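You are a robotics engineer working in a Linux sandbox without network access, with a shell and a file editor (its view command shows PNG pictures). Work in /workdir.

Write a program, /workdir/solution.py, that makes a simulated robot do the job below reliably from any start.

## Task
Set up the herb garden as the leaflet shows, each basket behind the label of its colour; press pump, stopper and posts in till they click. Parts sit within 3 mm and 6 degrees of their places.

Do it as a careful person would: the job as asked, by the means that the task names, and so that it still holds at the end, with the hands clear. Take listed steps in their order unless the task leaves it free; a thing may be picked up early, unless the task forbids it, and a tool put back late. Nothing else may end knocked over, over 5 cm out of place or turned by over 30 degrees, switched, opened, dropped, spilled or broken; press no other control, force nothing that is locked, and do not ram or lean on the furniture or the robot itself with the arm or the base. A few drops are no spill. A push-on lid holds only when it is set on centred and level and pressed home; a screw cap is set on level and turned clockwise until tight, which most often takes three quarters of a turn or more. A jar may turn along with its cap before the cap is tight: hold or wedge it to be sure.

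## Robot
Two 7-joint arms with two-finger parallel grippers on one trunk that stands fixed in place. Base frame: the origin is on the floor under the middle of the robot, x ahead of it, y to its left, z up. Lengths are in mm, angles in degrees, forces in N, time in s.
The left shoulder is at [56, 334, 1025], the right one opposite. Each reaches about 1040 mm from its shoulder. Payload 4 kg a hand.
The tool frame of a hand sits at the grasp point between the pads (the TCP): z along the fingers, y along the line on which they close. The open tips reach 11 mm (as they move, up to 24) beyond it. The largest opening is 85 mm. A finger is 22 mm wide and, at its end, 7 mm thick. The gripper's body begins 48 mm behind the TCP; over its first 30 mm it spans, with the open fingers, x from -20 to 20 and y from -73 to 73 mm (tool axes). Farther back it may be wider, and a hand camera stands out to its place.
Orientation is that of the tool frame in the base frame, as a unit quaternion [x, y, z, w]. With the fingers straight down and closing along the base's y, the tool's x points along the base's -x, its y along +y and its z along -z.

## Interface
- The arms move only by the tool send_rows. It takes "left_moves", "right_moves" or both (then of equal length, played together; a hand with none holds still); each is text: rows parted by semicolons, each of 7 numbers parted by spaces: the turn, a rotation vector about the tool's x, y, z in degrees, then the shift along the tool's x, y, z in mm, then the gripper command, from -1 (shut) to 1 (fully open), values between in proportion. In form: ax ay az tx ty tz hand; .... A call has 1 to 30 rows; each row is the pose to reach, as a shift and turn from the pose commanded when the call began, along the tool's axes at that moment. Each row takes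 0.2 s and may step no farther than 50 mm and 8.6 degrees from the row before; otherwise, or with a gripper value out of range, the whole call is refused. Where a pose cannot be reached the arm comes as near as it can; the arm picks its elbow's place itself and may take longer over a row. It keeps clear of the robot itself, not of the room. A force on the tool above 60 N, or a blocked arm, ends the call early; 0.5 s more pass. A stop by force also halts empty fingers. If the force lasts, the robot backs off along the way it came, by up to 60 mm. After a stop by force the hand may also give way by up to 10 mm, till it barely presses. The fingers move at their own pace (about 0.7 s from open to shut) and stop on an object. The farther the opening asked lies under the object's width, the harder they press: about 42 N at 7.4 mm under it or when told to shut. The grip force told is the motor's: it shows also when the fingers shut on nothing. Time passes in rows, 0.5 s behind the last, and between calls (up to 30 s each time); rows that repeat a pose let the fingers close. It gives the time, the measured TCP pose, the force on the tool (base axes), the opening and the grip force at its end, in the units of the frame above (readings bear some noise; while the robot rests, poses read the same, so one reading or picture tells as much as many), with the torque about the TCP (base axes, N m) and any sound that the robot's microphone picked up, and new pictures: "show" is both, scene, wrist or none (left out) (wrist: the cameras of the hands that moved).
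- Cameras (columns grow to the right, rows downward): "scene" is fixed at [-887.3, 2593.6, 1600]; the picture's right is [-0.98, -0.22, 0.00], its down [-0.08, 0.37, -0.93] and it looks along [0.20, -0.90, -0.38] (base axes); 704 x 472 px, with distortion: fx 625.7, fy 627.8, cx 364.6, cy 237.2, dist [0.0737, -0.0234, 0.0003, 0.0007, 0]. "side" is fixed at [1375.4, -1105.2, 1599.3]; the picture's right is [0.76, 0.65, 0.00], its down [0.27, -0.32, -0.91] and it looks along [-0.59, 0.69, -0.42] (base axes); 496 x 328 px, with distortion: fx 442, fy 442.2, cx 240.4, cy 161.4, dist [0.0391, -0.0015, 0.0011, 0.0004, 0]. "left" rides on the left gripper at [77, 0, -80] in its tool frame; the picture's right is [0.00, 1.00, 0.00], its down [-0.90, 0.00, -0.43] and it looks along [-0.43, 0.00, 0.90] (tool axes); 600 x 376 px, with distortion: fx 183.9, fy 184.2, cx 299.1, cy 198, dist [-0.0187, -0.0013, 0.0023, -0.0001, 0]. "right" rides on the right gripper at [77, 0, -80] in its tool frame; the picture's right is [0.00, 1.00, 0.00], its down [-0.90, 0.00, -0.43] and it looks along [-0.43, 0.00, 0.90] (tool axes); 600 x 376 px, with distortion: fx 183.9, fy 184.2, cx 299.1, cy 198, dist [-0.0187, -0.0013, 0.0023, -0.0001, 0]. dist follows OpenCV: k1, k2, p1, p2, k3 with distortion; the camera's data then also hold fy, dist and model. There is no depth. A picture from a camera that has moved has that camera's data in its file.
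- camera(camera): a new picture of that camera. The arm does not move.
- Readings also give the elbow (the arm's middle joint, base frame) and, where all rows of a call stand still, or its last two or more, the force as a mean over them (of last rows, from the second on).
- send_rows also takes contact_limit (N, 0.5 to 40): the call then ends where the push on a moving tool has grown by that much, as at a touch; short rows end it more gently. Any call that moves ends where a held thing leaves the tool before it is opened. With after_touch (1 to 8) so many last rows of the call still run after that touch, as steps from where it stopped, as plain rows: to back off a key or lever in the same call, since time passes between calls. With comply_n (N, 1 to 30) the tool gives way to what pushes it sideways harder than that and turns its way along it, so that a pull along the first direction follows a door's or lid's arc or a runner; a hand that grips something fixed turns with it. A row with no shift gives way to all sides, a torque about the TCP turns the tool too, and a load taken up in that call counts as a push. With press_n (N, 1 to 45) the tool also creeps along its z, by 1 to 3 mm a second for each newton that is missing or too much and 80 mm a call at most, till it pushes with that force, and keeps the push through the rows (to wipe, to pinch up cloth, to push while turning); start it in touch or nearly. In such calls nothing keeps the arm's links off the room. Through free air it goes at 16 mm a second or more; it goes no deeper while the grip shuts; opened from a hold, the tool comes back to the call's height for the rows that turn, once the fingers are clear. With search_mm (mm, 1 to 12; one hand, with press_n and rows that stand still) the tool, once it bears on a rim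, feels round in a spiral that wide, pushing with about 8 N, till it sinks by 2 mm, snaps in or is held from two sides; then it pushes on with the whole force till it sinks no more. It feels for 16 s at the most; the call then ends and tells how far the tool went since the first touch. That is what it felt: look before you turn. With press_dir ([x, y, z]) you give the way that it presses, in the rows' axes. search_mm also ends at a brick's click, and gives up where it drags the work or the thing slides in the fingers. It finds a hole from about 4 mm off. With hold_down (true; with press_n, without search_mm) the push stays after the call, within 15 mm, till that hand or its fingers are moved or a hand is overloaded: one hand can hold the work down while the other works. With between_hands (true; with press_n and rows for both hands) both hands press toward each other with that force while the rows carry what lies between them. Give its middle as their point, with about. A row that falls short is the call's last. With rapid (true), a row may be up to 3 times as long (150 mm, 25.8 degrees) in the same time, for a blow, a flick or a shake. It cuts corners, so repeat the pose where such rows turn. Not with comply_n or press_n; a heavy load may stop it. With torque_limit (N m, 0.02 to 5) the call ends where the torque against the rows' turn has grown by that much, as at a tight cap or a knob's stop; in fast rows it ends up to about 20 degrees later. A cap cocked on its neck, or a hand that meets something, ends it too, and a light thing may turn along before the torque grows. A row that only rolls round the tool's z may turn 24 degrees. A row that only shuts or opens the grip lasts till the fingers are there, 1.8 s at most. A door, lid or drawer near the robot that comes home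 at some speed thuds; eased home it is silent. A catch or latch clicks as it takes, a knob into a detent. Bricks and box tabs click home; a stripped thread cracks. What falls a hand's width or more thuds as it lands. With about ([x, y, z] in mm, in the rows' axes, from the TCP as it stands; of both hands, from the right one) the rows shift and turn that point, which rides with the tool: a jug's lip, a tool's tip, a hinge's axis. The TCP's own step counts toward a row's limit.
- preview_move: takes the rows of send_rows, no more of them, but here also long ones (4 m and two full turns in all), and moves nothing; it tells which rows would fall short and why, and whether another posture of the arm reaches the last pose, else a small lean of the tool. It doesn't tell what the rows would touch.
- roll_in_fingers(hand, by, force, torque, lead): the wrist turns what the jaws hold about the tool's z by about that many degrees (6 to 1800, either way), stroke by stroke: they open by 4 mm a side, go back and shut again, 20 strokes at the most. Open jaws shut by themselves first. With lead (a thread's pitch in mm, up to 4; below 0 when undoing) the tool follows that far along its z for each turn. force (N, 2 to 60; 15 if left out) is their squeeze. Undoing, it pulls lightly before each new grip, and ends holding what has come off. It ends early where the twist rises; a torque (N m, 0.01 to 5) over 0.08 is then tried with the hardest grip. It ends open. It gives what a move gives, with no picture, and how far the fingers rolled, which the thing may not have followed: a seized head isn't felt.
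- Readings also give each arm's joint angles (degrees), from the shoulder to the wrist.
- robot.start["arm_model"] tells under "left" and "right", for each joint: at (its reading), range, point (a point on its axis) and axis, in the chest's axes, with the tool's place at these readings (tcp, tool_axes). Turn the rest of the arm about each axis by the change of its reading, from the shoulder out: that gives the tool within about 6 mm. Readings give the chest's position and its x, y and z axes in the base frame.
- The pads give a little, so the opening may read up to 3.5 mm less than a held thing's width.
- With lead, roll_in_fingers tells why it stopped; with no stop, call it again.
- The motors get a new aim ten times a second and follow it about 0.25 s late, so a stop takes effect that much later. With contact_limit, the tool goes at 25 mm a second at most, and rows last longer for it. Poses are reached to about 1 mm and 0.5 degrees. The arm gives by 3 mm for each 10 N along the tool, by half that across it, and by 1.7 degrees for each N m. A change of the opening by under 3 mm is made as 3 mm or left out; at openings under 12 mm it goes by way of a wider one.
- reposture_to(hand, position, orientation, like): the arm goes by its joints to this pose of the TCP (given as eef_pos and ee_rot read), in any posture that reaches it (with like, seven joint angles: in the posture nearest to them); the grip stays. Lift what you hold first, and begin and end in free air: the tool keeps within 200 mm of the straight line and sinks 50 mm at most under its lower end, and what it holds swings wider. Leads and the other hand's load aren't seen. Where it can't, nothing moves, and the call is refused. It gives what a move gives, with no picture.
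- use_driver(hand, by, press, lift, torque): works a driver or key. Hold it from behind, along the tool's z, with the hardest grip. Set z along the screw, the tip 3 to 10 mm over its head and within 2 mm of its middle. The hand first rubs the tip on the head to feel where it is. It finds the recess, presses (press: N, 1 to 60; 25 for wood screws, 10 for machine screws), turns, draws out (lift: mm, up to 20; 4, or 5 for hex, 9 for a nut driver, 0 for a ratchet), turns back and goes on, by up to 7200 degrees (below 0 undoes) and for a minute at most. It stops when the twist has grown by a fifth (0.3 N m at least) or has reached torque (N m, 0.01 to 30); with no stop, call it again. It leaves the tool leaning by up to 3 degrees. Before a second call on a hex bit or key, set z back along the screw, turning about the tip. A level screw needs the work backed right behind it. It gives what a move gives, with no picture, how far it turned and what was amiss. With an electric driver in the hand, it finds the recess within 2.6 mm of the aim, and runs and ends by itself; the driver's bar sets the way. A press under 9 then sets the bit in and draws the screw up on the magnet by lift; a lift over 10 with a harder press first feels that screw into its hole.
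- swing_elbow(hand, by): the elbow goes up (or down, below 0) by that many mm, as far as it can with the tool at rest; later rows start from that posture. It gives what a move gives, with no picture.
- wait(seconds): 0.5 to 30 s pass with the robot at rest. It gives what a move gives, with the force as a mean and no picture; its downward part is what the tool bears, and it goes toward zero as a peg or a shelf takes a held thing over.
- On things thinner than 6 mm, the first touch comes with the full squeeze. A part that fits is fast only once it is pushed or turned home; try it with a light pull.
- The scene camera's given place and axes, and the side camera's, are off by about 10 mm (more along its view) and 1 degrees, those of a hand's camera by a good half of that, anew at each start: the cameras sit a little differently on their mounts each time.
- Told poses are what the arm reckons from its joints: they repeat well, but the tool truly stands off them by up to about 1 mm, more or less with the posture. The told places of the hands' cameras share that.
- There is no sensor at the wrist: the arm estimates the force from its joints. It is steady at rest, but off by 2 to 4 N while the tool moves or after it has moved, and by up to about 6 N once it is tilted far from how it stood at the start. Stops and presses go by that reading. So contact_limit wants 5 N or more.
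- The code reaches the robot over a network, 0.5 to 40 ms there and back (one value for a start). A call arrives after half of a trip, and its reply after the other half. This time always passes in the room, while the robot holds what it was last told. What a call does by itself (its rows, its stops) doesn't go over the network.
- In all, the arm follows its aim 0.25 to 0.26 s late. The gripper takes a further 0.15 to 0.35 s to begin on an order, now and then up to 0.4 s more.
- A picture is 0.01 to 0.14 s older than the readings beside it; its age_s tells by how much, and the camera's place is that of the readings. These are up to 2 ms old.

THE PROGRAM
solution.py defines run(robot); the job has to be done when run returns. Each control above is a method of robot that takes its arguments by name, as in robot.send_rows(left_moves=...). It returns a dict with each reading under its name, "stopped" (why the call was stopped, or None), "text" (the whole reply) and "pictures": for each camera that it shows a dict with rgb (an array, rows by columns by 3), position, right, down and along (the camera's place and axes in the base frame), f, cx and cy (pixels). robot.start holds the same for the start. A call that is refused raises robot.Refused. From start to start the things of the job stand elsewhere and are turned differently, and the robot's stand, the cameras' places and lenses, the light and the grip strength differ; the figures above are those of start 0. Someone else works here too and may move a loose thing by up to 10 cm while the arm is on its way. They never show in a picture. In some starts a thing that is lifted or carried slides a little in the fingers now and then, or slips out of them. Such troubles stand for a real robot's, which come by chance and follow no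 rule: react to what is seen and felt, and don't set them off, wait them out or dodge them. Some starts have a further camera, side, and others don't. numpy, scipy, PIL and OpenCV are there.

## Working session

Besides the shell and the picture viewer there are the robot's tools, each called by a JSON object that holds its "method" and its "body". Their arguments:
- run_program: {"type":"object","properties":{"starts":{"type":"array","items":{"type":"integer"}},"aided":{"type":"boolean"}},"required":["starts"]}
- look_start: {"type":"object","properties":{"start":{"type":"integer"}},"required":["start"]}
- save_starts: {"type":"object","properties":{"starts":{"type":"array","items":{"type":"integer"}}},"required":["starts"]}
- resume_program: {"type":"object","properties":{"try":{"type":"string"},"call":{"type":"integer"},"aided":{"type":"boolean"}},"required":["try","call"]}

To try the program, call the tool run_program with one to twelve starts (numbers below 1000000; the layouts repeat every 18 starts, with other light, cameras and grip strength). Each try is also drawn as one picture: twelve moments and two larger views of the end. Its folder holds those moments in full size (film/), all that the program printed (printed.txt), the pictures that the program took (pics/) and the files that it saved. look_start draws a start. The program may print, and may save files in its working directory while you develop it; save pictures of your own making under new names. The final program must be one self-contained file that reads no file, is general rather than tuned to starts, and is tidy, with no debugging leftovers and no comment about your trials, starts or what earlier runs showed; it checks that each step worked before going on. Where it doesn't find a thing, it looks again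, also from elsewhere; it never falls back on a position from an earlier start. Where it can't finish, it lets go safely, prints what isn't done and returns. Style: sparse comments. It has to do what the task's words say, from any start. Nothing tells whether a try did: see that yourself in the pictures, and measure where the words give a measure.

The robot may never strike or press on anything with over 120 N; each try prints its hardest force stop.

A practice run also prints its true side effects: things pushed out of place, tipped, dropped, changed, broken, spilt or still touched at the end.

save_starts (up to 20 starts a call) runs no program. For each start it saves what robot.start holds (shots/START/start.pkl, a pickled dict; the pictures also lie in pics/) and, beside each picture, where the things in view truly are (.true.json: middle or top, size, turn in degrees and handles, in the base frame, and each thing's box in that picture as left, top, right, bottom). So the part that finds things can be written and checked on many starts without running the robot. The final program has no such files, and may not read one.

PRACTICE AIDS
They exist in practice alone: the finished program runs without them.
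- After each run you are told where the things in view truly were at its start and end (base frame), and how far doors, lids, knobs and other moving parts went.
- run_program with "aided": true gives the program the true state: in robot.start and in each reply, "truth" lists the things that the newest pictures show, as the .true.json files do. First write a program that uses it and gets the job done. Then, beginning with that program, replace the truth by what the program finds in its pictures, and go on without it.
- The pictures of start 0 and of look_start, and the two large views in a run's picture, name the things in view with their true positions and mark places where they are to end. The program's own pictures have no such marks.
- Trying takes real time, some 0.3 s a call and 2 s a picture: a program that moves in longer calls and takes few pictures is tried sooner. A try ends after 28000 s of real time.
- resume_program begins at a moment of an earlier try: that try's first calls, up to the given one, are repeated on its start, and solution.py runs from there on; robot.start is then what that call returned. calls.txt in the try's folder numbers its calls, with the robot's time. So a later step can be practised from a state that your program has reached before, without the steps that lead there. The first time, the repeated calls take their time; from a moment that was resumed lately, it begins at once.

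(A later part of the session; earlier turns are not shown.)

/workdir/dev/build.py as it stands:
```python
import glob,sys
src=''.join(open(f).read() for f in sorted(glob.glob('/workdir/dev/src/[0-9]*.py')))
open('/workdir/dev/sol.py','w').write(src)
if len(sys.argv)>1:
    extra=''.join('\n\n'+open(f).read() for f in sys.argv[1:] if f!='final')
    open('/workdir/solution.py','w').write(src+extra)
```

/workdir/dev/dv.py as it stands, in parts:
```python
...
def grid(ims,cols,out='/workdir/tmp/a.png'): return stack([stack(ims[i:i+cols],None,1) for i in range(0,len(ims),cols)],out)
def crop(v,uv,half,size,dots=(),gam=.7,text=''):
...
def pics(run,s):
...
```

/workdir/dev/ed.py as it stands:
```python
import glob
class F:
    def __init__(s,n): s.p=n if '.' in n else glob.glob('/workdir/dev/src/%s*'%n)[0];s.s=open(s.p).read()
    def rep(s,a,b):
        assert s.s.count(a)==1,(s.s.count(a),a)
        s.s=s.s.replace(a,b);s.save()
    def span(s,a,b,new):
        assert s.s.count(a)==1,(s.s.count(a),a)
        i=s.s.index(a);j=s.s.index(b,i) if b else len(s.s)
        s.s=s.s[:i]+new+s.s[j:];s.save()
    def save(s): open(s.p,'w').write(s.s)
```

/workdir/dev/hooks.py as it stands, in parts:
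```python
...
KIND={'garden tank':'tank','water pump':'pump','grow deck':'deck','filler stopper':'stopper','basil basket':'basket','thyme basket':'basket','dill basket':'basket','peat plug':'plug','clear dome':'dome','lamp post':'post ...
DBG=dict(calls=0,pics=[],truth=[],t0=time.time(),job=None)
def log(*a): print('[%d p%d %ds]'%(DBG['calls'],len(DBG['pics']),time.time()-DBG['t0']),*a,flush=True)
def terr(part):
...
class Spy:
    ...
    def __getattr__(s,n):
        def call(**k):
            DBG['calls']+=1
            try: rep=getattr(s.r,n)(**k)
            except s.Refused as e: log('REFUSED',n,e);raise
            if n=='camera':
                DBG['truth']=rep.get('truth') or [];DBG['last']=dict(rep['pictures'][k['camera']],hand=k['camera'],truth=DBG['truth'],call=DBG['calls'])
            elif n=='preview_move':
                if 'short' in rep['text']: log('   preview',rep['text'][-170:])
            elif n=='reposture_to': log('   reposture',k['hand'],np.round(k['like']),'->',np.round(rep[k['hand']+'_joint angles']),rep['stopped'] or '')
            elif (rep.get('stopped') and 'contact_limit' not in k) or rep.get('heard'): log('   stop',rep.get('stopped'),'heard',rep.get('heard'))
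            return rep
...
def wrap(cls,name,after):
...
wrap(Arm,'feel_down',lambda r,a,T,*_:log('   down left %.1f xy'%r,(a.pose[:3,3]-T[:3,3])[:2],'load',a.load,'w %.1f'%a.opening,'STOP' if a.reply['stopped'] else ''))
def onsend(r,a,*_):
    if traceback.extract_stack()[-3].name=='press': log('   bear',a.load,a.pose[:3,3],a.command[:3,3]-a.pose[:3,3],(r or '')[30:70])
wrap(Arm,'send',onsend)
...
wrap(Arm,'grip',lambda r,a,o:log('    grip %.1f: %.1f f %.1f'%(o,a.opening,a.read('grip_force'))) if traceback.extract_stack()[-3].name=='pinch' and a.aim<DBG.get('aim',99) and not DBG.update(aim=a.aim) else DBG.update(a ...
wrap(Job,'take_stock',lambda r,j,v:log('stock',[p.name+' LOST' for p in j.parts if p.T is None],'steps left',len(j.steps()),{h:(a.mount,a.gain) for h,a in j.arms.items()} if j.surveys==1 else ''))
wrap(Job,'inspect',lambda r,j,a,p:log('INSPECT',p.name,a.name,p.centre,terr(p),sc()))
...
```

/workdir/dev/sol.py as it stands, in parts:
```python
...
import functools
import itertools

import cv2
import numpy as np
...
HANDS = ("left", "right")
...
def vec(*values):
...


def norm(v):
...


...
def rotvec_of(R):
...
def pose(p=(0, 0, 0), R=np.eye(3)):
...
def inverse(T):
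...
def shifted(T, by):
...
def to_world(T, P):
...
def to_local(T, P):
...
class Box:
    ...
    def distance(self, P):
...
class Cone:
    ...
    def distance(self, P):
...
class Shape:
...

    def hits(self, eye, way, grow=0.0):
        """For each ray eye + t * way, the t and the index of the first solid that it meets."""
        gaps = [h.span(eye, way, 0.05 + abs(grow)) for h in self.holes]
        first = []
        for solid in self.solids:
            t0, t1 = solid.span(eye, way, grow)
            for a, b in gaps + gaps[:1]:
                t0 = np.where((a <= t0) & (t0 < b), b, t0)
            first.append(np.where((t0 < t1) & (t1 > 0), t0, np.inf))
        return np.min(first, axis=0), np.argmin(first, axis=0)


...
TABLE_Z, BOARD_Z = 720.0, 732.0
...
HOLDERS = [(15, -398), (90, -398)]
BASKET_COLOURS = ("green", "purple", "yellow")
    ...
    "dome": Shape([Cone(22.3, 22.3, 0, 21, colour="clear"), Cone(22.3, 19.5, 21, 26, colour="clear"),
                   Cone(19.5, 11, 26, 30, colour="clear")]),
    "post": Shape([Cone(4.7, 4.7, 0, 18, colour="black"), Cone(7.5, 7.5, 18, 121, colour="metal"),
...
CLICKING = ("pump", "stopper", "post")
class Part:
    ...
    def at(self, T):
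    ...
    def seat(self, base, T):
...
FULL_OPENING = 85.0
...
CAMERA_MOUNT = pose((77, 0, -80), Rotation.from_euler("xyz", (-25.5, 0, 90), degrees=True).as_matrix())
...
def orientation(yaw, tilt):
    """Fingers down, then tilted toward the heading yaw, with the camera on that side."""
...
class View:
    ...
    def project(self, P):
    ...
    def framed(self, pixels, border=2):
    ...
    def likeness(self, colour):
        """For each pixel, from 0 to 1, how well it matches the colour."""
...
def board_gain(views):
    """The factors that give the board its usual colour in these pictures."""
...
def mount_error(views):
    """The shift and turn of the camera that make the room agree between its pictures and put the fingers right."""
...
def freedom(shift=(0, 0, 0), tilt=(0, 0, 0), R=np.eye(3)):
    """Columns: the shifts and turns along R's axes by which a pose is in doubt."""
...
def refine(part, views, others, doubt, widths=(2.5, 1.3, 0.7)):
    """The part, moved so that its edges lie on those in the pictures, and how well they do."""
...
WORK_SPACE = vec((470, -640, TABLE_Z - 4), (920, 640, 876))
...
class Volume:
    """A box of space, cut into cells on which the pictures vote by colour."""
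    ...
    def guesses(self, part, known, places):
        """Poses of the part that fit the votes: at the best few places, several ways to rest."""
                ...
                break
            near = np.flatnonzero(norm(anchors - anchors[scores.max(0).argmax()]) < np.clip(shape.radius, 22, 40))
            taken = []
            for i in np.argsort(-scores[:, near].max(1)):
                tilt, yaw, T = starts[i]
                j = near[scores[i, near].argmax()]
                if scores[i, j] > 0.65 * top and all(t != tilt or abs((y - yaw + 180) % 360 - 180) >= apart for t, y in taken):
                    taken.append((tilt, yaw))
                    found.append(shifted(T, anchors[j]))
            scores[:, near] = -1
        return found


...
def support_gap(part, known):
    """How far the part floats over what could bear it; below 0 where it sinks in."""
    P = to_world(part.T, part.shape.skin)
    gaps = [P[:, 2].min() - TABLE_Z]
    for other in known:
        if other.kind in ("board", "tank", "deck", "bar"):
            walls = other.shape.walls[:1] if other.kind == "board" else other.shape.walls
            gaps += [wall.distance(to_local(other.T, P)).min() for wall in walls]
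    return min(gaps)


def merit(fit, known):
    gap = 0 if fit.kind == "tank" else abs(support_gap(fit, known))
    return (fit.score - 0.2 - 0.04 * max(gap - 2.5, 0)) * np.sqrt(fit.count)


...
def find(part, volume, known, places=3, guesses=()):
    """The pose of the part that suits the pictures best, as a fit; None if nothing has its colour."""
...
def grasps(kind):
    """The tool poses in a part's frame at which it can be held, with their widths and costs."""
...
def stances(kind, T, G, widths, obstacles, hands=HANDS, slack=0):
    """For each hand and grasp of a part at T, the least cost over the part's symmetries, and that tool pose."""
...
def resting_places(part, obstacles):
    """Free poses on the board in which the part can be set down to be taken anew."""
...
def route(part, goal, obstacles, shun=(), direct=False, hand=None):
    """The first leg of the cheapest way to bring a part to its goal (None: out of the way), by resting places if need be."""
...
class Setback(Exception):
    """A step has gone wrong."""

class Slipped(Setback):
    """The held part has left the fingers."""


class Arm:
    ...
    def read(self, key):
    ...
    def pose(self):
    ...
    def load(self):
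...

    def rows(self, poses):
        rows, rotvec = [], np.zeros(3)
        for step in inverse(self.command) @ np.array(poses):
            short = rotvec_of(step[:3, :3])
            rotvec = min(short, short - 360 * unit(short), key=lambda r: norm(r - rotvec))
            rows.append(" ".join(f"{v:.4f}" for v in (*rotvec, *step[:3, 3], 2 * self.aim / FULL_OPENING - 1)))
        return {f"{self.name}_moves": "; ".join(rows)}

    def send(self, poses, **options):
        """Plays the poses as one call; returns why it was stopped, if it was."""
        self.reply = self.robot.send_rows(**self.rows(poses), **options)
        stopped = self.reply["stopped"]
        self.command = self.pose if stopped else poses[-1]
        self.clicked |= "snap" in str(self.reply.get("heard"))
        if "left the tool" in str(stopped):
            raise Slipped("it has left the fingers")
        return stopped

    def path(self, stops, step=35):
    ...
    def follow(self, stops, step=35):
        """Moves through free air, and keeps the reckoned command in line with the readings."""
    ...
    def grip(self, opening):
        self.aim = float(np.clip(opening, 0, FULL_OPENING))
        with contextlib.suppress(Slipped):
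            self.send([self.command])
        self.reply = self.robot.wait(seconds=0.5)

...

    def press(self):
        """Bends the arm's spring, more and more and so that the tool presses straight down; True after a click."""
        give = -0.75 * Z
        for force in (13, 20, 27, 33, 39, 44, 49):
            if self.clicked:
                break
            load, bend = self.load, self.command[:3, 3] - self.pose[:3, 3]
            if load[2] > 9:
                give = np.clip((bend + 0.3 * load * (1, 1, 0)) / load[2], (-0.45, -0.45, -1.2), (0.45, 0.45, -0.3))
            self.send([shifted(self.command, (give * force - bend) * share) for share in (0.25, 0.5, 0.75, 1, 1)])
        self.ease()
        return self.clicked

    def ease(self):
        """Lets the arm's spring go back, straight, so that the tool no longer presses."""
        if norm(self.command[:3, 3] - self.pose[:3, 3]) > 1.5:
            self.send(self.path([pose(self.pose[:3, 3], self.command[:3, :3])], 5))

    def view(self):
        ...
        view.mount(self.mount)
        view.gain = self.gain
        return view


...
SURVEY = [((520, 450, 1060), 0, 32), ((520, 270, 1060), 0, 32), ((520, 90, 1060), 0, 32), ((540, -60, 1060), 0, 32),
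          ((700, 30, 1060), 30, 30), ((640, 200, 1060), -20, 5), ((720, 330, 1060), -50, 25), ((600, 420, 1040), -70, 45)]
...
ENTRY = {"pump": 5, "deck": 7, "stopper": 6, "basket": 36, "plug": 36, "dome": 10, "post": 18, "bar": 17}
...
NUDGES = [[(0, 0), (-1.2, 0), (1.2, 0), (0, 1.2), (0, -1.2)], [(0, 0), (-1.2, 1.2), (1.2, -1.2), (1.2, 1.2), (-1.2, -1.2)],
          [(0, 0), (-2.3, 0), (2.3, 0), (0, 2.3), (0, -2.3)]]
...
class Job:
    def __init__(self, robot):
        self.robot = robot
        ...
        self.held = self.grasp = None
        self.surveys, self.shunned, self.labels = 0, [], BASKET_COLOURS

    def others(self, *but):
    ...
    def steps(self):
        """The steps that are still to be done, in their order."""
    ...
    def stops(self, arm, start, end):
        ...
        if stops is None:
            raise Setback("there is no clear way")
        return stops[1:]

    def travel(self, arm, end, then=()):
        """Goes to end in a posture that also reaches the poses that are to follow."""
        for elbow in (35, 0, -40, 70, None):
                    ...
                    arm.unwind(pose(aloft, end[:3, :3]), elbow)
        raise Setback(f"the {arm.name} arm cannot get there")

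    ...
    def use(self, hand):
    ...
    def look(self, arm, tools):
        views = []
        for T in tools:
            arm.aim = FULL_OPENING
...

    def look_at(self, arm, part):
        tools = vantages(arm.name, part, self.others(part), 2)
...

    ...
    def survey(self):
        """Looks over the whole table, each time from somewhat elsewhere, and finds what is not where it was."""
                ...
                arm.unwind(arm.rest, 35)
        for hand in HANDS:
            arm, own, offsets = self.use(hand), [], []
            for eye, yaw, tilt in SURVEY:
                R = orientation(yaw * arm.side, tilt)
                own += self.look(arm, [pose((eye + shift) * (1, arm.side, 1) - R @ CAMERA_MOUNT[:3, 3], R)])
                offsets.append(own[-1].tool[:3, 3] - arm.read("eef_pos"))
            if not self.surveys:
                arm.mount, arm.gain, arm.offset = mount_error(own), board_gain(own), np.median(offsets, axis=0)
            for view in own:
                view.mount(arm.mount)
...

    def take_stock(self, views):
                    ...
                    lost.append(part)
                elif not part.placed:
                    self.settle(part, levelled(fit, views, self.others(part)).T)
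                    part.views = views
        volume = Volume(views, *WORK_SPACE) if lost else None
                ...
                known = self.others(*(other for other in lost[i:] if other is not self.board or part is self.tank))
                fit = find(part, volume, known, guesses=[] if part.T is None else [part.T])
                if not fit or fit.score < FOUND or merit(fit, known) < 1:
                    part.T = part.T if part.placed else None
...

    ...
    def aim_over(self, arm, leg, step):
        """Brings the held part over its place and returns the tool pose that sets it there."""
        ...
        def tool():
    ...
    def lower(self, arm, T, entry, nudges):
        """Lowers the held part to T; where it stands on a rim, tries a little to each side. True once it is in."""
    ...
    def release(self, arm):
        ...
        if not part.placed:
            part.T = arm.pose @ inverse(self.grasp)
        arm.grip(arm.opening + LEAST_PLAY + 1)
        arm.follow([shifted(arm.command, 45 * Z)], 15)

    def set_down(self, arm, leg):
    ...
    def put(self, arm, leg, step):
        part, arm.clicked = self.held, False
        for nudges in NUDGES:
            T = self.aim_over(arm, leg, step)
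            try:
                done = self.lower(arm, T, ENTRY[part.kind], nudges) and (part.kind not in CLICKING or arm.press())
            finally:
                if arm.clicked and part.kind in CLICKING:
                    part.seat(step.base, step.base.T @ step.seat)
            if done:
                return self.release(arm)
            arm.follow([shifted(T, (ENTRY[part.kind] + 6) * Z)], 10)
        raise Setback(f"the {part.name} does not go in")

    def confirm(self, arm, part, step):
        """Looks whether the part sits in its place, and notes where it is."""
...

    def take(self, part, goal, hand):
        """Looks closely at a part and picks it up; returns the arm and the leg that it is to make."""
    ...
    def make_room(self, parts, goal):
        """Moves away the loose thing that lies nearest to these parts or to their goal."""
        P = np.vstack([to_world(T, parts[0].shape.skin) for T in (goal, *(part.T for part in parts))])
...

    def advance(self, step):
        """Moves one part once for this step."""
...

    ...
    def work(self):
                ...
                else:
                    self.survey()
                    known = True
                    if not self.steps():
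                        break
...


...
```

```bash
cd /workdir; sed -n 74,84p runs/025_start3/calls.txt | tr '\n' ';'; echo; sed -n 195,207p runs/025_start3/calls.txt | tr '\n' ';'; sed -n 4,16p runs/025_start3/printed.txt | cut -c1-150
```

```text
74 118.2 s send_rows;75 122.0 s send_rows;76 122.1 s camera;77 123.7 s send_rows;78 124.8 s send_rows;79 126.4 s send_rows;80 127.9 s send_rows;81 129.5 s send_rows;82 131.4 s send_rows;83 133.0 s send_rows;84 134.0 s wait;
195 249.2 s camera;196 249.4 s preview_move;197 253.6 s send_rows;198 253.6 s camera;199 254.7 s send_rows;200 256.2 s send_rows;201 257.5 s send_rows;202 258.2 s send_rows;203 259.8 s send_rows;204 261.3 s send_rows;205 262.9 s send_rows;206 264.6 s send_rows;207 265.8 s send_rows;[64 p18 168s] INSPECT pump left [629.4 375.8 743.7] err[-1.6 -1.2 -1.3] tilt 90/90 yaw -260.5/-80 pump 0.77/164
[69 p19 175s]    down left -0.1 xy [-0.4 -0.5] load [1.7 3.  1.6] w 60.4 
[72 p20 180s]   picked c28 tilt60 tw10 d317 last w 40.0/40.0 f 31.7 [ 25  68  32 133  -2 -71 -35] pump 0.76/113 TRUE[ 2.1 -0.6  0.8] tilt 90/90
[76 p21 193s]   inhand [ 0.4 -0.1  0.4] [ 0.1 -1.1 -0. ] pump 0.77/124 TRUE[ 0.   0.8 -0.6] tilt 0/0
[76 p21 193s]   over tilt-28 tw-151 d632 [ 16  59 -28  63  56  45 118] tank 0.59/442 err[-0.7 -1.1 -0.1] tilt 0/0 yaw -90.1/-90
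[78 p21 198s]    down left 4.0 xy [ 0.6 -0. ] load [-2.4  1.9  4.8] w 40.0 
[79 p21 201s]    bear [-6.8  3.5 11.5] [763.1  33.9 768.3] [-0.1  0.  -9.5] 
[80 p21 205s]    bear [-3.   1.8 16.7] [762.7  34.  768.1] [ -3.3   1.7 -16.4] 
[81 p21 209s]    bear [-4.7  2.1 25.9] [762.1  34.2 767.7] [ -6.2   3.5 -26.1] 
[82 p21 215s]    stop stopped in row 5 (left hand): the force on the tool passed its limit at 94 N (the readings are from after the stop); the command
[82 p21 215s]    bear [-1.5  1.6  0.9] [760.4  33.9 766.2] [0. 0. 0.] the force on the tool passed its limit a
[82 p21 215s]    eased True [-1.5  1.6  0.9] [760.4  33.9 766.2]
[92 p23 231s] INSPECT deck left [738.4 314.1 746.1] err[-1.6 -0.9  0.1] tilt 0/0 yaw -90.2/-90 deck 0.62/1094
```

{"method": "resume_program", "body": {"try": "runs/025_start3", "call": 200}}

```text
start 3: the program ran to its end; ended at 256 s after 0 calls; force stops 1, the hardest at 94 N; side effects: hg stopper is still touched; picture: runs/027_start3/film.png
truly, at the start (base frame, mm): grow deck middle [740.0, 315.0, 746.0], turned -90.0 degrees; basil basket middle [765.0, -225.0, 756.0], turned -90.0 degrees; peat plug middle [698.0, -132.0, 755.0], turned 96.0 degrees; clear dome middle [531.0, -14.0, 747.0], turned -55.0 degrees; thyme basket middle [765.0, -297.0, 756.0], turned -90.0 degrees; peat plug middle [845.0, -140.0, 743.0], turned -29.0 degrees; clear dome middle [595.0, -245.0, 747.0], turned -90.0 degrees; dill basket middle [783.0, -152.0, 756.0], turned -160.0 degrees; peat plug middle [682.0, -406.0, 743.0], turned -9.0 degrees; clear dome middle [598.0, -385.0, 747.0], turned -43.0 degrees; light bar middle [521.0, 254.0, 737.0], turned 94.0 degrees; water pump middle [631.0, 377.0, 745.0], turned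 -80.0 degrees; filler stopper middle [648.0, 281.0, 743.0], turned 117.0 degrees; lamp post middle [760.0, -363.0, 801.0], turned -90.0 degrees; lamp post middle [685.0, -363.0, 801.0], turned -90.0 degrees; garden board middle [670.0, 35.0, 735.0], turned -90.0 degrees
truly, at the end (base frame, mm): grow deck middle [753.0, 34.0, 804.0], turned -90.0 degrees; basil basket middle [765.0, -225.0, 756.0], turned -90.0 degrees; peat plug middle [698.0, -132.0, 755.0], turned 96.0 degrees; clear dome middle [531.0, -14.0, 747.0], turned -55.0 degrees; thyme basket middle [765.0, -297.0, 756.0], turned -90.0 degrees; peat plug middle [845.0, -140.0, 743.0], turned -29.0 degrees; clear dome middle [595.0, -245.0, 747.0], turned -90.0 degrees; dill basket middle [783.0, -152.0, 756.0], turned -160.0 degrees; peat plug middle [682.0, -406.0, 743.0], turned -9.0 degrees; clear dome middle [598.0, -385.0, 747.0], turned -43.0 degrees; light bar middle [520.0, 254.0, 737.0], turned 94.0 degrees; water pump middle [776.0, 34.0, 756.0], turned 90.0 degrees; filler stopper middle [783.0, -29.0, 811.0], turned 94.0 degrees; lamp post middle [760.0, -363.0, 801.0], turned -90.0 degrees; lamp post middle [685.0, -363.0, 801.0], turned -90.0 degrees; garden tank middle [753.0, 34.0, 764.0], turned -90.0 degrees
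time_s: 256.2
left_eef_pos: [450.4, 550.2, 1050.2]
left_ee_rot: [0.991, 0.001, 0.131, 0.001]
left_wrist_force: [2.8, 1.8, 0.6]
left_wrist_torque: [-0.41, 0.34, -0.11]
left_gripper_width: 85.2
left_grip_force: 0.1
left_joint angles: [-58.3, 12.8, -28.3, 94.9, -2.1, 60.8, 32.1]
left_elbow: [101.8, 410
```

```bash
cd /workdir; grep "\[82 p21" runs/025_start3/printed.txt | head -1 | cut -c1-600; cat > solution.py <<'E'
import numpy as np
from scipy.spatial.transform import Rotation
def run(robot):
    r=robot.start
    R=Rotation.from_quat(r['left_ee_rot']).as_matrix()
    d=np.array([-.24,.13,-1.])@R
    for i in range(14):
        r=robot.send_rows(left_moves='0 0 0 %f %f %f %f'%(*(d*1.0),2*30/85-1))
        print(r['left_eef_pos'],r['left_wrist_force'],r['left_wrist_torque'],r['left_gripper_width'],r['left_grip_force'],r.get('heard'),(r['stopped'] or '')[30:90])
        if r['stopped']: break
    import cv2
    cv2.imwrite('l.png',robot.camera(camera='left')['pictures']['left']['rgb'][...,::-1])
E
```

```text
[82 p21 215s]    stop stopped in row 5 (left hand): the force on the tool passed its limit at 94 N (the readings are from after the stop); the commanded pose is now the measured one heard snap
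```

{"method": "resume_program", "body": {"try": "runs/025_start3", "call": 81}}

```text
start 3: the program ran to its end; ended at 140 s after 15 calls; force stops 0; side effects: hg tank is still touched; hg pump is still touched; picture: runs/028_start3/film.png
truly, at the start (base frame, mm): grow deck middle [740.0, 315.0, 746.0], turned -90.0 degrees; basil basket middle [765.0, -225.0, 756.0], turned -90.0 degrees; peat plug middle [698.0, -132.0, 755.0], turned 96.0 degrees; clear dome middle [531.0, -14.0, 747.0], turned -55.0 degrees; thyme basket middle [765.0, -297.0, 756.0], turned -90.0 degrees; peat plug middle [845.0, -140.0, 743.0], turned -29.0 degrees; clear dome middle [595.0, -245.0, 747.0], turned -90.0 degrees; dill basket middle [783.0, -152.0, 756.0], turned -160.0 degrees; peat plug middle [682.0, -406.0, 743.0], turned -9.0 degrees; clear dome middle [598.0, -385.0, 747.0], turned -43.0 degrees; light bar middle [521.0, 254.0, 737.0], turned 94.0 degrees; water pump middle [631.0, 377.0, 745.0], turned -80.0 degrees; filler stopper middle [648.0, 281.0, 743.0], turned 117.0 degrees; lamp post middle [760.0, -363.0, 801.0], turned -90.0 degrees; lamp post middle [685.0, -363.0, 801.0], turned -90.0 degrees; garden board middle [670.0, 35.0, 735.0], turned -90.0 degrees
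truly, at the end (base frame, mm): grow deck middle [740.0, 315.0, 746.0], turned -90.0 degrees; basil basket middle [765.0, -225.0, 756.0], turned -90.0 degrees; peat plug middle [698.0, -132.0, 755.0], turned 96.0 degrees; clear dome middle [531.0, -14.0, 747.0], turned -55.0 degrees; thyme basket middle [765.0, -297.0, 756.0], turned -90.0 degrees; peat plug middle [845.0, -140.0, 743.0], turned -29.0 degrees; clear dome middle [595.0, -245.0, 747.0], turned -90.0 degrees; dill basket middle [783.0, -152.0, 756.0], turned -160.0 degrees; peat plug middle [682.0, -406.0, 743.0], turned -9.0 degrees; clear dome middle [598.0, -385.0, 747.0], turned -43.0 degrees; light bar middle [521.0, 254.0, 737.0], turned 94.0 degrees; water pump middle [776.0, 35.0, 756.0], turned 90.0 degrees; filler stopper middle [648.0, 281.0, 743.0], turned 117.0 degrees; lamp post middle [760.0, -363.0, 801.0], turned -90.0 degrees; lamp post middle [685.0, -363.0, 801.0], turned -90.0 degrees; garden tank middle [754.0, 35.0, 764.0], turned -90.0 degrees
[762.7, 34.9, 768.0] [-1.5, 1.3, 27.0] [0.0, -0.09, -0.02] 40.0 31.9 None 
[762.7, 34.9, 767.9] [-2.2, 1.7, 28.5] [0.01, -0.1, -0.01] 40.0 31.5 None 
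[762.7, 34.9, 767.8] [-3.0, 2.1, 29.8] [-0.01, -0.13, 0.0] 40.0 31.3 None 
[762.6, 35.0, 767.7] [-1.6, 1.6, 30.0] [0.05, -0.11, 0.05] 40.0 31.8 None 
[762.6, 34.9, 767.0] [-1.6, 1.9, 30.8] [0.0, 0.03, -0.01] 40.0 32.8 snap 
[762.6, 34.9, 767.0] [-1.8, 2.1, 32.2] [0.05, 0.09, -0.01] 40.0 32.4 None 
[762.6, 34.9, 767.0] [-1.6, 1.8, 32.6] [0.05, 0.1, 0.02] 40.0 31.6 None 
[762.6, 34.9, 767.0] [-2.5, 2.2, 34.2] [0.18, 0.17, 0.12] 40.0 31.9 None 
[762.6, 34.8, 767.0] [-1.8, 2.1, 35.9] [0.33, 0.26, 0.16] 40.0 31.8 None 
[762.3, 34.7, 766.8] [-2.3, 0.0, 36.4] [0.75, 0.44, -0.12] 40.0 32.3 pop 
[761.9, 34.7, 766.6] [-2.4, 0.4, 35.4] [0.63, 0.43, 0.17] 40.0 31.8 None 
[761.7, 34.6, 766.4] [-5.5, 1.5, 40.9] [0.97, 0.22, 0.1] 40.0 31.9 None 
[761.3, 34.7, 766.2] [-5.6, 6.9, 40.0] [-0.66, 0.41, -0.16] 40.0 32.4 None 
[761.1, 34.6, 766.2] [-1.5, 2.0, 4.4] [-0.05, 0.25, -0.14] 40.0 31.3 None the arm was blocked (hand on something outside); the command
```

```bash
cd /workdir/dev
cat > t_a.py <<'E'
from dv import *
from t_plan import desc
V=pics(25,7)
v=V[21];S=v.parts
for p in S: print(p.name,p.centre,rotvec_of(p.T[:3,:3]))
deck=[p for p in S if p.kind=='deck'][0];tank=[p for p in S if p.kind=='tank'][0]
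ob=[p for p in S if p is not deck];goal=tank.T@pose(58*Z)
G,w,q=grasps('deck');print(len(G))
for name,T in (('now',deck.T),('goal',goal)):
    c,t=stances('deck',T,G,w,ob);print(name,np.isfinite(c).sum(1),c.min(1))
R=resting_places(deck,ob);print(len(R))
for T in R:
    c,t=stances('deck',T,G,w,ob);print(T[:3,3],rotvec_of(T[:3,:3])[2].round(),np.isfinite(c).sum(1),c.min(1))
print(route(deck,goal,ob))
grid([V[1].rgb,V[2].rgb,V[0].rgb,V[6].rgb],2)
E
python t_a.py
```

```text
tank [754.1   85.84 763.53] [-0.02  0.    0.04]
board [670.1   85.78 734.03] [-0.02  0.    0.04]
deck [743.31 402.91 746.64] [   0.      0.   -165.85]
bar [571.27 355.7  739.94] [ 0.   -0.    0.01]
green basket [ 766.4  -175.31  755.75] [  0.     0.   179.57]
purple basket [ 766.06 -247.41  755.96] [ 0.   -0.   -0.01]
yellow basket [ 766.12 -102.94  755.76] [   0.     -0.   -150.53]
pump [777.6   85.85 755.03] [-0.02  0.    0.04]
stopper [632.49 350.73 742.73] [0. 0. 0.]
plug [ 649.29 -333.5   755.38] [ 0.   0.  -0.2]
plug [703.94 -94.61 755.43] [  -0.      0.   -119.84]
plug [ 836.22 -176.6   729.88] [ 1.79 85.11 -1.56]
dome [566.34   1.34 746.17] [ -0.     0.   -30.19]
dome [ 596.18 -195.01  746.11] [-0.   -0.    0.04]
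dome [ 726.19 -375.5   733.96] [ 0.   0.  29.6]
post [ 686.   -313.85  801.41] [-0. -0. -0.]
post [783.56 410.74 741.69] [-75.95  67.78  73.35]
298
now [149   0] [0.05  inf]
goal [38 26] [0.33 0.97]
0
None
```

View /workdir/tmp/a.png

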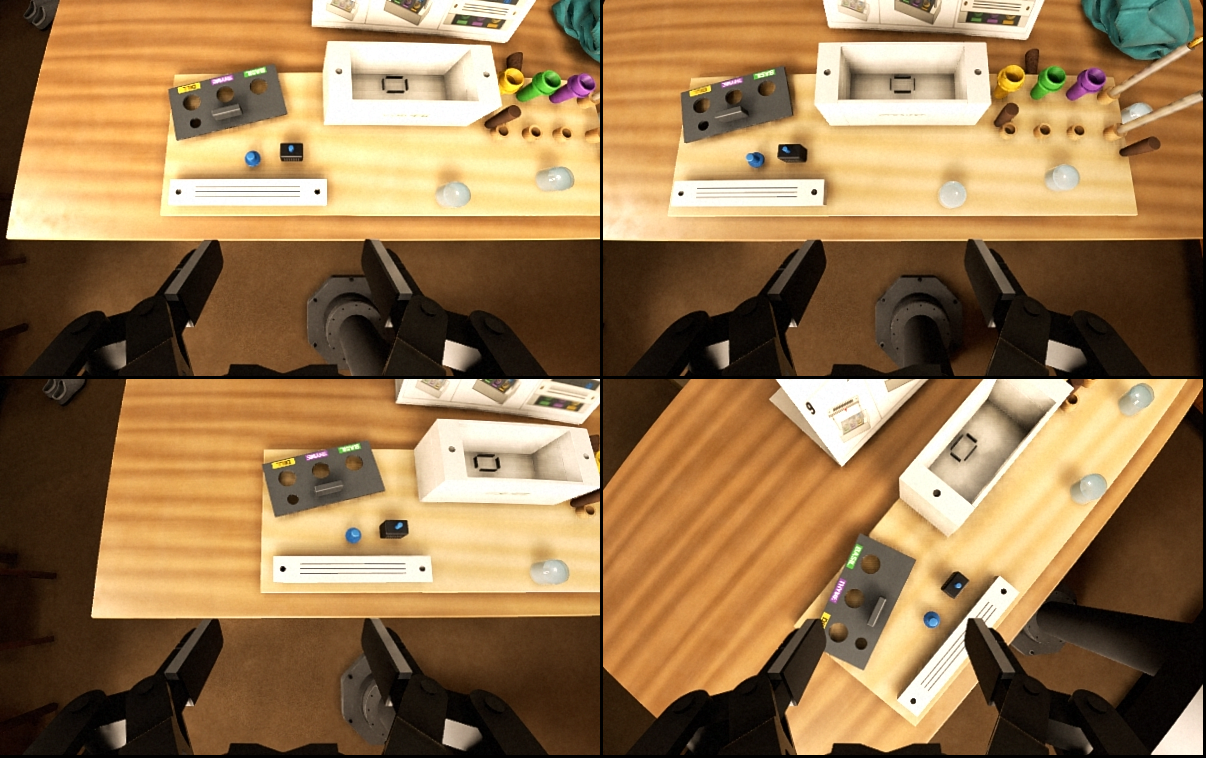

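```bash
cd /workdir/dev; cat > t_a.py <<'E'
from dv import *
V=pics(25,7)
S=V[16].parts;V=V[:16]
vol=Volume(V,*WORK_SPACE)
known=S[:-1]
post=Part('post')
for T in vol.guesses(post,known,6):
    views = sorted(V, key=lambda view: norm(view.eye - T[:3, 3]))[:9]
    f=refine(post.at(T), views[::1 + len(views) // 6], known, freedom((6, 6, 6), (10, 10, 10)), (4, 2.5, 1.5))
    g=refine(f,V,known,freedom((6, 6, 6), (10, 10, 10)))
    print(post.at(T).centre,T[:3,2],'->',f.centre,'%.2f %d %.1f'%(f.score,f.count,merit(f,known)),g.centre,'%.2f %d %.1f gap %.1f'%(g.score,g.count,merit(g,known),support_gap(g,known)))
T=pose((760,-313,732))
g=refine(post.at(T),V,known,freedom((6, 6, 6), (10, 10, 10)));print(g.centre,g.score,g.count,merit(g,known))
vs=[v for v in V if v.framed(v.project(vec(760,-313,860)))]
print(len(vs))
grid([crop(v,v.project(vec(760,-313,860)),25,200) for v in vs]+[np.repeat(cv2.resize(cv2.getRectSubPix(v.likeness('gold'),(50,50),tuple(v.project(vec(760,-313,860)))),(200,200))[...,None]*255,3,2).astype(np.uint8) for v in vs],len(vs))
E
python t_a.py
```

```text
[ 654.44 -160.95  740.  ] [0.59 0.81 0.  ] -> [ 649.96 -160.26  734.64] 0.11 307 -3.8 [ 650.88 -161.38  731.51] 0.13 511 -4.6 gap -6.0
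[714.61 -56.73 740.  ] [-0.41 -0.91  0.  ] -> [709.46 -58.42 744.19] 0.30 265 -7.7 [709.13 -58.24 744.65] 0.28 850 -14.5 gap -16.9
[ 702.58 -171.18  736.  ] [-0.21  0.98  0.  ] -> [ 696.05 -176.11  733.17] 0.19 323 -2.6 [ 697.23 -173.61  728.81] 0.25 767 -7.8 gap -10.9
[665.39 -56.73 736.  ] [ 0.41 -0.91  0.  ] -> [666.42 -50.26 739.23] 0.09 493 -2.4 [667.15 -48.63 740.61] 0.07 1209 -4.4 gap 0.9
[743.54 -85.3  748.  ] [-0.95 -0.31  0.  ] -> [742.28 -83.5  747.93] 0.19 393 -0.2 [742.85 -83.26 750.41] 0.21 1031 0.3 gap 1.8
[ 738.39 -146.25  740.  ] [-0.87  0.5   0.  ] -> [ 740.3 -146.1  740.3] 0.17 360 -0.8 [ 741.63 -148.26  740.49] 0.19 1041 -0.3 gap 0.9
[ 625.83 -106.32  752.  ] [0.99 0.1  0.  ] -> [ 629.44 -107.01  754.51] 0.10 500 -10.0 [ 634.21 -106.64  754.95] 0.12 1418 -17.5 gap 12.2
[ 762.  -308.   811.5] [0. 0. 1.] -> [ 759.41 -311.96  811.08] 0.37 514 -2.9 [ 763.8  -309.62  810.83] 0.39 1161 -3.6 gap 9.8
[ 818.39 -342.25  864.  ] [-0.87  0.5   0.  ] -> [ 817.99 -340.52  867.38] 0.22 426 -101.4 [ 817.76 -339.83  865.86] 0.23 922 -149.3 gap 126.2
[ 768.32 -372.17  864.  ] [-0.1   0.99  0.  ] -> [ 770.61 -370.32  863.18] 0.18 588 -119.5 [ 773.72 -371.87  861.2 ] 0.20 1188 -166.4 gap 123.3
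[ 713.61 -281.75  864.  ] [ 0.87 -0.5   0.  ] -> [ 711.08 -280.7   861.76] 0.19 615 -116.9 [ 709.22 -278.78  863.59] 0.21 1385 -178.3 gap 122.5
[ 634.73 -204.61  740.  ] [0.91 0.41 0.  ] -> [ 634.1  -195.25  734.89] 0.14 265 -3.3 [ 632.58 -191.27  736.72] 0.15 646 -3.4 gap -4.5
[ 702.58 -116.82  740.  ] [-0.21 -0.98  0.  ] -> [ 700.97 -116.31  738.88] 0.20 365 -2.6 [ 701.45 -116.97  740.15] 0.22 921 0.6 gap -2.4
[ 683.68 -236.17  740.  ] [0.1  0.99 0.  ] -> [ 688.09 -240.23  734.76] 0.20 295 -2.4 [ 686.04 -241.63  730.31] 0.21 401 -2.6 gap -6.0
[ 746.17 -173.68  740.  ] [-0.99 -0.1   0.  ] -> [ 754.53 -176.11  738.05] 0.14 343 -1.6 [ 754.06 -176.54  736.85] 0.17 779 -2.2 gap -3.7
[ 630.73 -155.39  740.  ] [ 0.91 -0.41  0.  ] -> [ 633.23 -169.05  740.17] 0.08 446 -2.4 [ 634.86 -172.17  735.97] 0.14 949 -4.7 gap -4.8
[ 730.96 -216.48  740.  ] [-0.74  0.67  0.  ] -> [ 734.79 -223.5   741.34] 0.15 368 -1.4 [ 732.68 -222.45  742.09] 0.14 791 -2.6 gap -3.3
[ 641.61 -265.75  748.  ] [ 0.87 -0.5   0.  ] -> [ 641.5  -261.28  747.09] 0.10 354 -5.6 [ 641.58 -258.99  744.29] 0.12 753 -2.1 gap 1.4
[ 714.61 -347.27  752.  ] [-0.41  0.91  0.  ] -> [ 718.74 -352.29  746.06] 0.17 330 -4.0 [ 719.13 -352.56  741.87] 0.21 733 -0.7 gap 3.4
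[ 747.54 -314.7   748.  ] [-0.95  0.31  0.  ] -> [ 748.59 -320.49  747.71] 0.15 509 -5.5 [ 748.39 -322.11  745.18] 0.18 823 -2.1 gap 3.9
[ 677.42 -236.82  752.  ] [ 0.21 -0.98  0.  ] -> [ 684.79 -239.62  750.77] 0.20 401 -5.5 [ 687.32 -238.99  749.85] 0.20 1070 -5.8 gap 7.0
[ 636.46 -314.7   752.  ] [0.95 0.31 0.  ] -> [ 638.38 -325.98  740.46] 0.16 307 -0.7 [ 636.04 -330.02  740.05] 0.23 634 0.8 gap -1.4
[ 742.39 -265.75  752.  ] [-0.87 -0.5   0.  ] -> [ 741.82 -275.12  751.15] 0.19 214 -5.4 [ 741.86 -274.4   753.4 ] 0.15 725 -12.1 gap 12.6
[ 696.32 -300.17  744.  ] [-0.1   0.99  0.  ] -> [ 694.84 -294.96  745.28] 0.19 367 -2.1 [ 694.75 -295.18  746.39] 0.23 1063 -3.6 gap 6.0
[ 734.95 -196.44  752.  ] [-0.81 -0.59  0.  ] -> [ 733.34 -200.16  749.9 ] 0.18 467 -3.6 [ 733.31 -199.48  751.04] 0.20 1062 -7.7 gap 8.4
[ 665.39 -188.73  740.  ] [ 0.41 -0.91  0.  ] -> [ 666.4  -188.26  739.9 ] 0.14 453 -1.2 [ 667.78 -190.11  737.75] 0.12 1253 -6.6 gap -5.3
[ 645.05 -279.56  736.  ] [0.81 0.59 0.  ] -> [ 647.82 -291.63  739.22] 0.11 420 -2.5 [ 651.24 -294.53  740.54] 0.12 1127 -2.5 gap 0.7
[ 738.39 -274.25  744.  ] [-0.87  0.5   0.  ] -> [ 747.15 -273.27  739.41] 0.16 483 -3.8 [ 748.95 -273.27  737.04] 0.16 616 -4.4 gap -6.0
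[ 630.82 -235.42  740.  ] [ 0.98 -0.21  0.  ] -> [ 637.24 -224.53  738.81] 0.10 314 -2.0 [ 637.53 -222.44  737.18] 0.16 352 -3.1 gap -5.7
[713.83 -86.32 784.  ] [0.99 0.1  0.  ] -> [714.5  -90.66 788.  ] 0.19 571 -24.1 [717.9  -90.7  786.62] 0.23 1355 -37.4 gap 28.8
[746.44 -39.05 784.  ] [ 0.59 -0.81  0.  ] -> [744.06 -36.7  787.73] 0.27 295 -8.1 [743.71 -34.97 786.76] 0.24 945 -15.3 gap -15.9
[ 809.56 -128.95  784.  ] [-0.59  0.81  0.  ] -> [ 811.47 -133.02  780.38] 0.20 587 -23.9 [ 812.02 -132.81  780.52] 0.21 1354 -37.8 gap 28.4
[796.25 -27.61 784.  ] [-0.5  -0.87  0.  ] -> [796.96 -30.47 783.84] 0.16 199 -7.6 [797.77 -31.85 783.27] 0.20 667 -12.3 gap -14.3
[ 719.75 -136.39  784.  ] [0.5  0.87 0.  ] -> [ 718.51 -140.95  783.35] 0.19 605 -29.0 [ 718.64 -140.44  783.06] 0.18 1417 -43.7 gap 31.1
[834.17 -73.68 780.  ] [-0.99 -0.1   0.  ] -> [831.4  -77.01 774.87] 0.19 399 -15.6 [831.63 -76.82 774.96] 0.22 1054 -24.2 gap 21.7
[ 763.67 -309.59  802.49] 0.4309738204637348 1147 7.822480097982786
11
```

View /workdir/tmp/a.png

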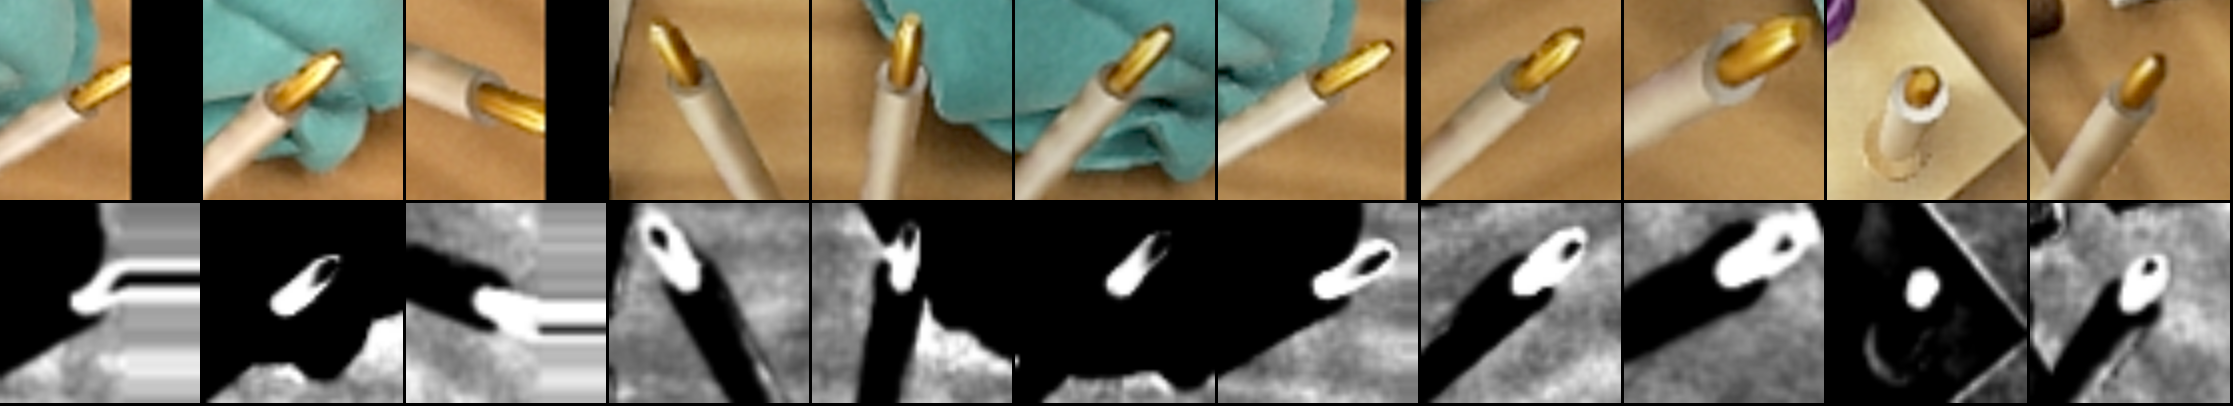

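```bash
cd /workdir/dev; cat > e.py <<'E'
from ed import F
f=F('10')
f.rep('''    def hits(self, eye, way, grow=0.0):''','''    def carved_distance(self, P):
        return np.max([np.min([s.distance(P) for s in self.solids], axis=0)] + [-h.distance(P) for h in self.holes], axis=0)

    def hits(self, eye, way, grow=0.0):''')
f.rep("import itertools\n","import itertools\nimport re\n")
f=F('20')
f.rep('''                   Cone(19.5, 11, 26, 30, colour="clear")]),''','''                   Cone(19.5, 11, 26, 30, colour="clear")], [Cone(20, 20, 0, 20)]),''')
f=F('55')
f.span('''    gaps = [P[:, 2].min() - TABLE_Z]''','''def merit''','''    rooms = [P[:, 2].min() - TABLE_Z]
    for other in known:
        if norm(other.centre - part.centre) < other.shape.radius + part.shape.radius:
            Q = to_world(other.T, other.shape.skin)
            rooms += [other.shape.carved_distance(to_local(other.T, P)).min(), part.shape.carved_distance(to_local(part.T, Q)).min()]
    return min(rooms)


''')
f.rep('''                    found.append(shifted(T, anchors[j]))''','''                    afloat = to_world(T, shape.hull)[:, 2].min() + anchors[j, 2] - BOARD_Z
                    found.append(shifted(T, anchors[j] - afloat * (0 < afloat < 14) * Z))''')
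f=F('70')
f.rep('''class Slipped(Setback):''','''class OutOfReach(Setback):
    """There is no way to a pose."""


class Slipped(Setback):''')
f.rep('''    def rows(self, poses):''','''    def note(self, reply):
        self.reply = reply
        for sound in re.findall("snap|pop", str(reply.get("heard"))):
            self.clicked = sound == "snap"
        return reply["stopped"]

    def rows(self, poses):''')
f.span('''        self.reply = self.robot.send_rows(**self.rows''','''        if "left the tool"''','''        stopped = self.note(self.robot.send_rows(**self.rows(poses), **options))
        self.command = self.pose if stopped else poses[-1]
''')
f.rep("        self.reply = self.robot.wait(seconds=0.5)","        self.note(self.robot.wait(seconds=0.5))")
f.span('''    def press(self):''','''    def ease''','''    def press(self):
        """Bends the arm's spring step by step, so that the tool presses straight down; True after a click."""
        lean, before = np.zeros(3), 1
        for depth in (8, 12, *np.arange(15, 38, 2), 41, 45, 50, 55):
            if self.clicked or self.load[2] > 50:
                break
            bend = self.command[:3, 3] - self.pose[:3, 3]
            if self.load[2] > 7:
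                lean = np.clip((bend + 0.2 * self.load) / max(before, 8), -0.45, 0.45) * (1, 1, 0)
            self.send(self.path([shifted(self.command, depth * (lean - Z) - bend)], 3))
            before = depth
        self.ease()
        return self.clicked

''')
f.rep('''        view.gain = self.gain
''','''        view.gain, view.offset = self.gain, view.tool[:3, 3] - self.read("eef_pos")
''')
f=F('80')
f.rep('raise Setback("there is no clear way")','raise OutOfReach("there is no clear way")')
f.rep('raise Setback(f"the {arm.name} arm cannot get there")','raise OutOfReach(f"the {arm.name} arm cannot get there")')
f.span('''        views = []
        for T in tools:''','''    def look_at''','''        views, arm.aim = [], FULL_OPENING
        for T in tools:
            with contextlib.suppress(OutOfReach):
                self.travel(arm, T)
                views.append(arm.view())
        if not views:
            raise OutOfReach("the camera cannot get there")
        return views

''')
f.span('''        for hand in HANDS:
            arm, own, offsets''','''            for view in own:''','''        for hand in HANDS:
            arm = self.use(hand)
            turns = [(eye, orientation(yaw * arm.side, tilt)) for eye, yaw, tilt in SURVEY]
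            own = self.look(arm, [pose((eye + shift) * (1, arm.side, 1) - R @ CAMERA_MOUNT[:3, 3], R) for eye, R in turns])
            if not self.surveys:
                arm.mount, arm.gain = mount_error(own), board_gain(own)
                arm.offset = np.median([view.offset for view in own], axis=0)
''')
f.rep('''                fit = find(part, volume, known, guesses=[] if part.T is None else [part.T])
''','''                guesses = [self.board.T @ pose((*at, 12)) for at in HOLDERS] if part.kind == "post" and self.board in known else []
                fit = find(part, volume, known, min(2 + self.surveys, 6), guesses + [part.T] * (part.T is not None))
''')
f.span('''        part, arm.clicked = self.held, False''','''    def confirm''','''        part, arm.clicked = self.held, False
        try:
            for nudges in NUDGES:
                T = self.aim_over(arm, leg, step)
                if self.lower(arm, T, ENTRY[part.kind], nudges) and (part.kind not in CLICKING or arm.press()):
                    return self.release(arm)
                arm.follow([shifted(T, (ENTRY[part.kind] + 6) * Z)], 10)
            raise Setback(f"the {part.name} does not go in")
        finally:
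            if arm.clicked and part.kind in CLICKING:
                part.seat(step.base, step.base.T @ step.seat)

''')
f.rep('''        if not part.placed:
            part.T = arm.pose @ inverse(self.grasp)
        arm.grip''','''        part.T = arm.pose @ inverse(self.grasp)
        arm.grip''')
f.rep('''        if not part.placed:
            self.confirm(arm, part, step)''','''        if part.kind not in CLICKING:
            self.confirm(arm, part, step)''')
f.span('''        """Moves away the loose thing''','''    def advance''','''        """Moves away the nearest loose thing to these parts or to their goal that has not been moved yet."""
        P = np.vstack([to_world(T, parts[0].shape.skin) for T in (goal, *(part.T for part in parts))])
        loose = [other for other in self.others(self.tank, self.board, *parts, *self.cleared) if not other.placed]
        for other in sorted(loose, key=lambda other: other.distance(P).min()):
            leg = other.distance(P).min() < 70 and route(other, None, self.others(other), self.shunned)
            if leg:
                self.cleared.append(other)
                return self.set_down(*self.take(other, None, leg.hand))
        self.cleared.clear()
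        raise Setback(f"no {parts[0].name} can be reached")

''')
f.rep("self.surveys, self.shunned, self.labels = 0, [], BASKET_COLOURS","self.surveys, self.shunned, self.cleared, self.labels = 0, [], [], BASKET_COLOURS")
f.rep('''                    self.survey()
                    known = True
''','''                    self.survey()
                    known = self.surveys % 3 == 0 or all(part.T is not None for part in self.parts)
''')
f=F('hooks.py')
f.rep("    if traceback.extract_stack()[-3].name=='press': log('   bear',a.load,a.pose[:3,3],a.command[:3,3]-a.pose[:3,3],(r or '')[30:70])","    if traceback.extract_stack()[-3].name=='press': log('   bear',a.load,a.pose[:3,3],a.command[:3,3]-a.pose[:3,3],np.round(a.read('wrist_torque')*100),(r or '')[30:70])")
f.rep("elif (rep.get('stopped') and 'contact_limit' not in k) or rep.get('heard'): log('   stop',rep.get('stopped'),'heard',rep.get('heard'))","elif (rep.get('stopped') and ('contact_limit' not in k or 'passed its limit' in rep['stopped'] or 'left the' in rep['stopped'])) or rep.get('heard'): log('   stop',rep.get('stopped'),'heard',rep.get('heard'))")
f.rep('''def log(*a): print('[%d p%d %ds]'%(DBG['calls'],len(DBG['pics']),time.time()-DBG['t0']),*a,flush=True)''','''_print=print;LOG=open('log.txt','w')
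def log(*a): _print('[%d p%d %ds]'%(DBG['calls'],len(DBG['pics']),time.time()-DBG['t0']),*a,flush=True,file=LOG)
def print(*a): log('!!',*a);_print(DBG['calls'],str(a[0])[:120])''')
f.rep("wrap(Job,'take_stock',lambda r,j,v:log('stock',[p.name+' LOST' for p in j.parts if p.T is None],","wrap(Job,'take_stock',lambda r,j,v:log('stock',[p.name+' LOST' for p in j.parts if p.T is None],stockerr(j),")
f.rep("def onsend(","""def stockerr(j):
    T={(t['name'],tuple(t['centre'])):t for c in DBG['pics'][-16:] for t in c['truth']}.values();out=[]
    for p in j.others(j.board):
        e=[norm(p.centre-t['centre']) for t in T if KIND.get(t['name'])==p.kind]
        if e and min(e)>4: out.append('OFF %s %s %.0f'%(p.name,p.centre,min(e)))
    return out
def onsend(""")
E
python e.py; cat t_find.py; cat build.py
```

```text
from dv import *
ORDER=[('tank',None),('deck',None),('bar',None)]+[('basket',c) for c in BASKET_COLOURS]+[('pump',None),('stopper',None)]+[('plug',None)]*3+[('dome',None)]*3+[('post',None)]*2
for run,s in SURV:
    if len(sys.argv)>1 and str(s) not in sys.argv[1:]: continue
    V=views(run,s);S=scene(V);balance(V,S);t=time.time();vol=Volume(V,*WORK_SPACE);known=[];sc=[]
    for k,c in ORDER:
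        r=find(Part(k,c),vol,known)
        if not r: print('   none',k);continue
        p=min([p for p in S if p.kind==k and p.colour==c],key=lambda p:norm(p.centre-r.centre));known.append(r);sc.append(r.score)
        if k=='tank': known.append(Part('board',None,r.T@pose((-84,0,-12))))
        if norm(r.centre-p.centre)>3.5 or abs(angle(r.T[:3,2],Z)-p.truth['tilt'])>4 or k in('deck','tank') and misplacement(r,p.T)>4: print('  ',r.name.ljust(14),r.centre-p.centre,'tilt %.0f/%d'%(angle(r.T[:3,2],Z),p.truth['tilt']),'mis %.1f s%.2f'%(misplacement(r,p.T),r.score))
    print('start',s,'%.1f'%(time.time()-t),np.array(sc))
    pickle.dump([(p.kind,p.colour,p.T) for p in known],open(f'/workdir/tmp/det{s}.pkl','wb'))
import glob,sys
src=''.join(open(f).read() for f in sorted(glob.glob('/workdir/dev/src/[0-9]*.py')))
open('/workdir/dev/sol.py','w').write(src)
if len(sys.argv)>1:
    extra=''.join('\n\n'+open(f).read() for f in sys.argv[1:] if f!='final')
    open('/workdir/solution.py','w').write(src+extra)
```

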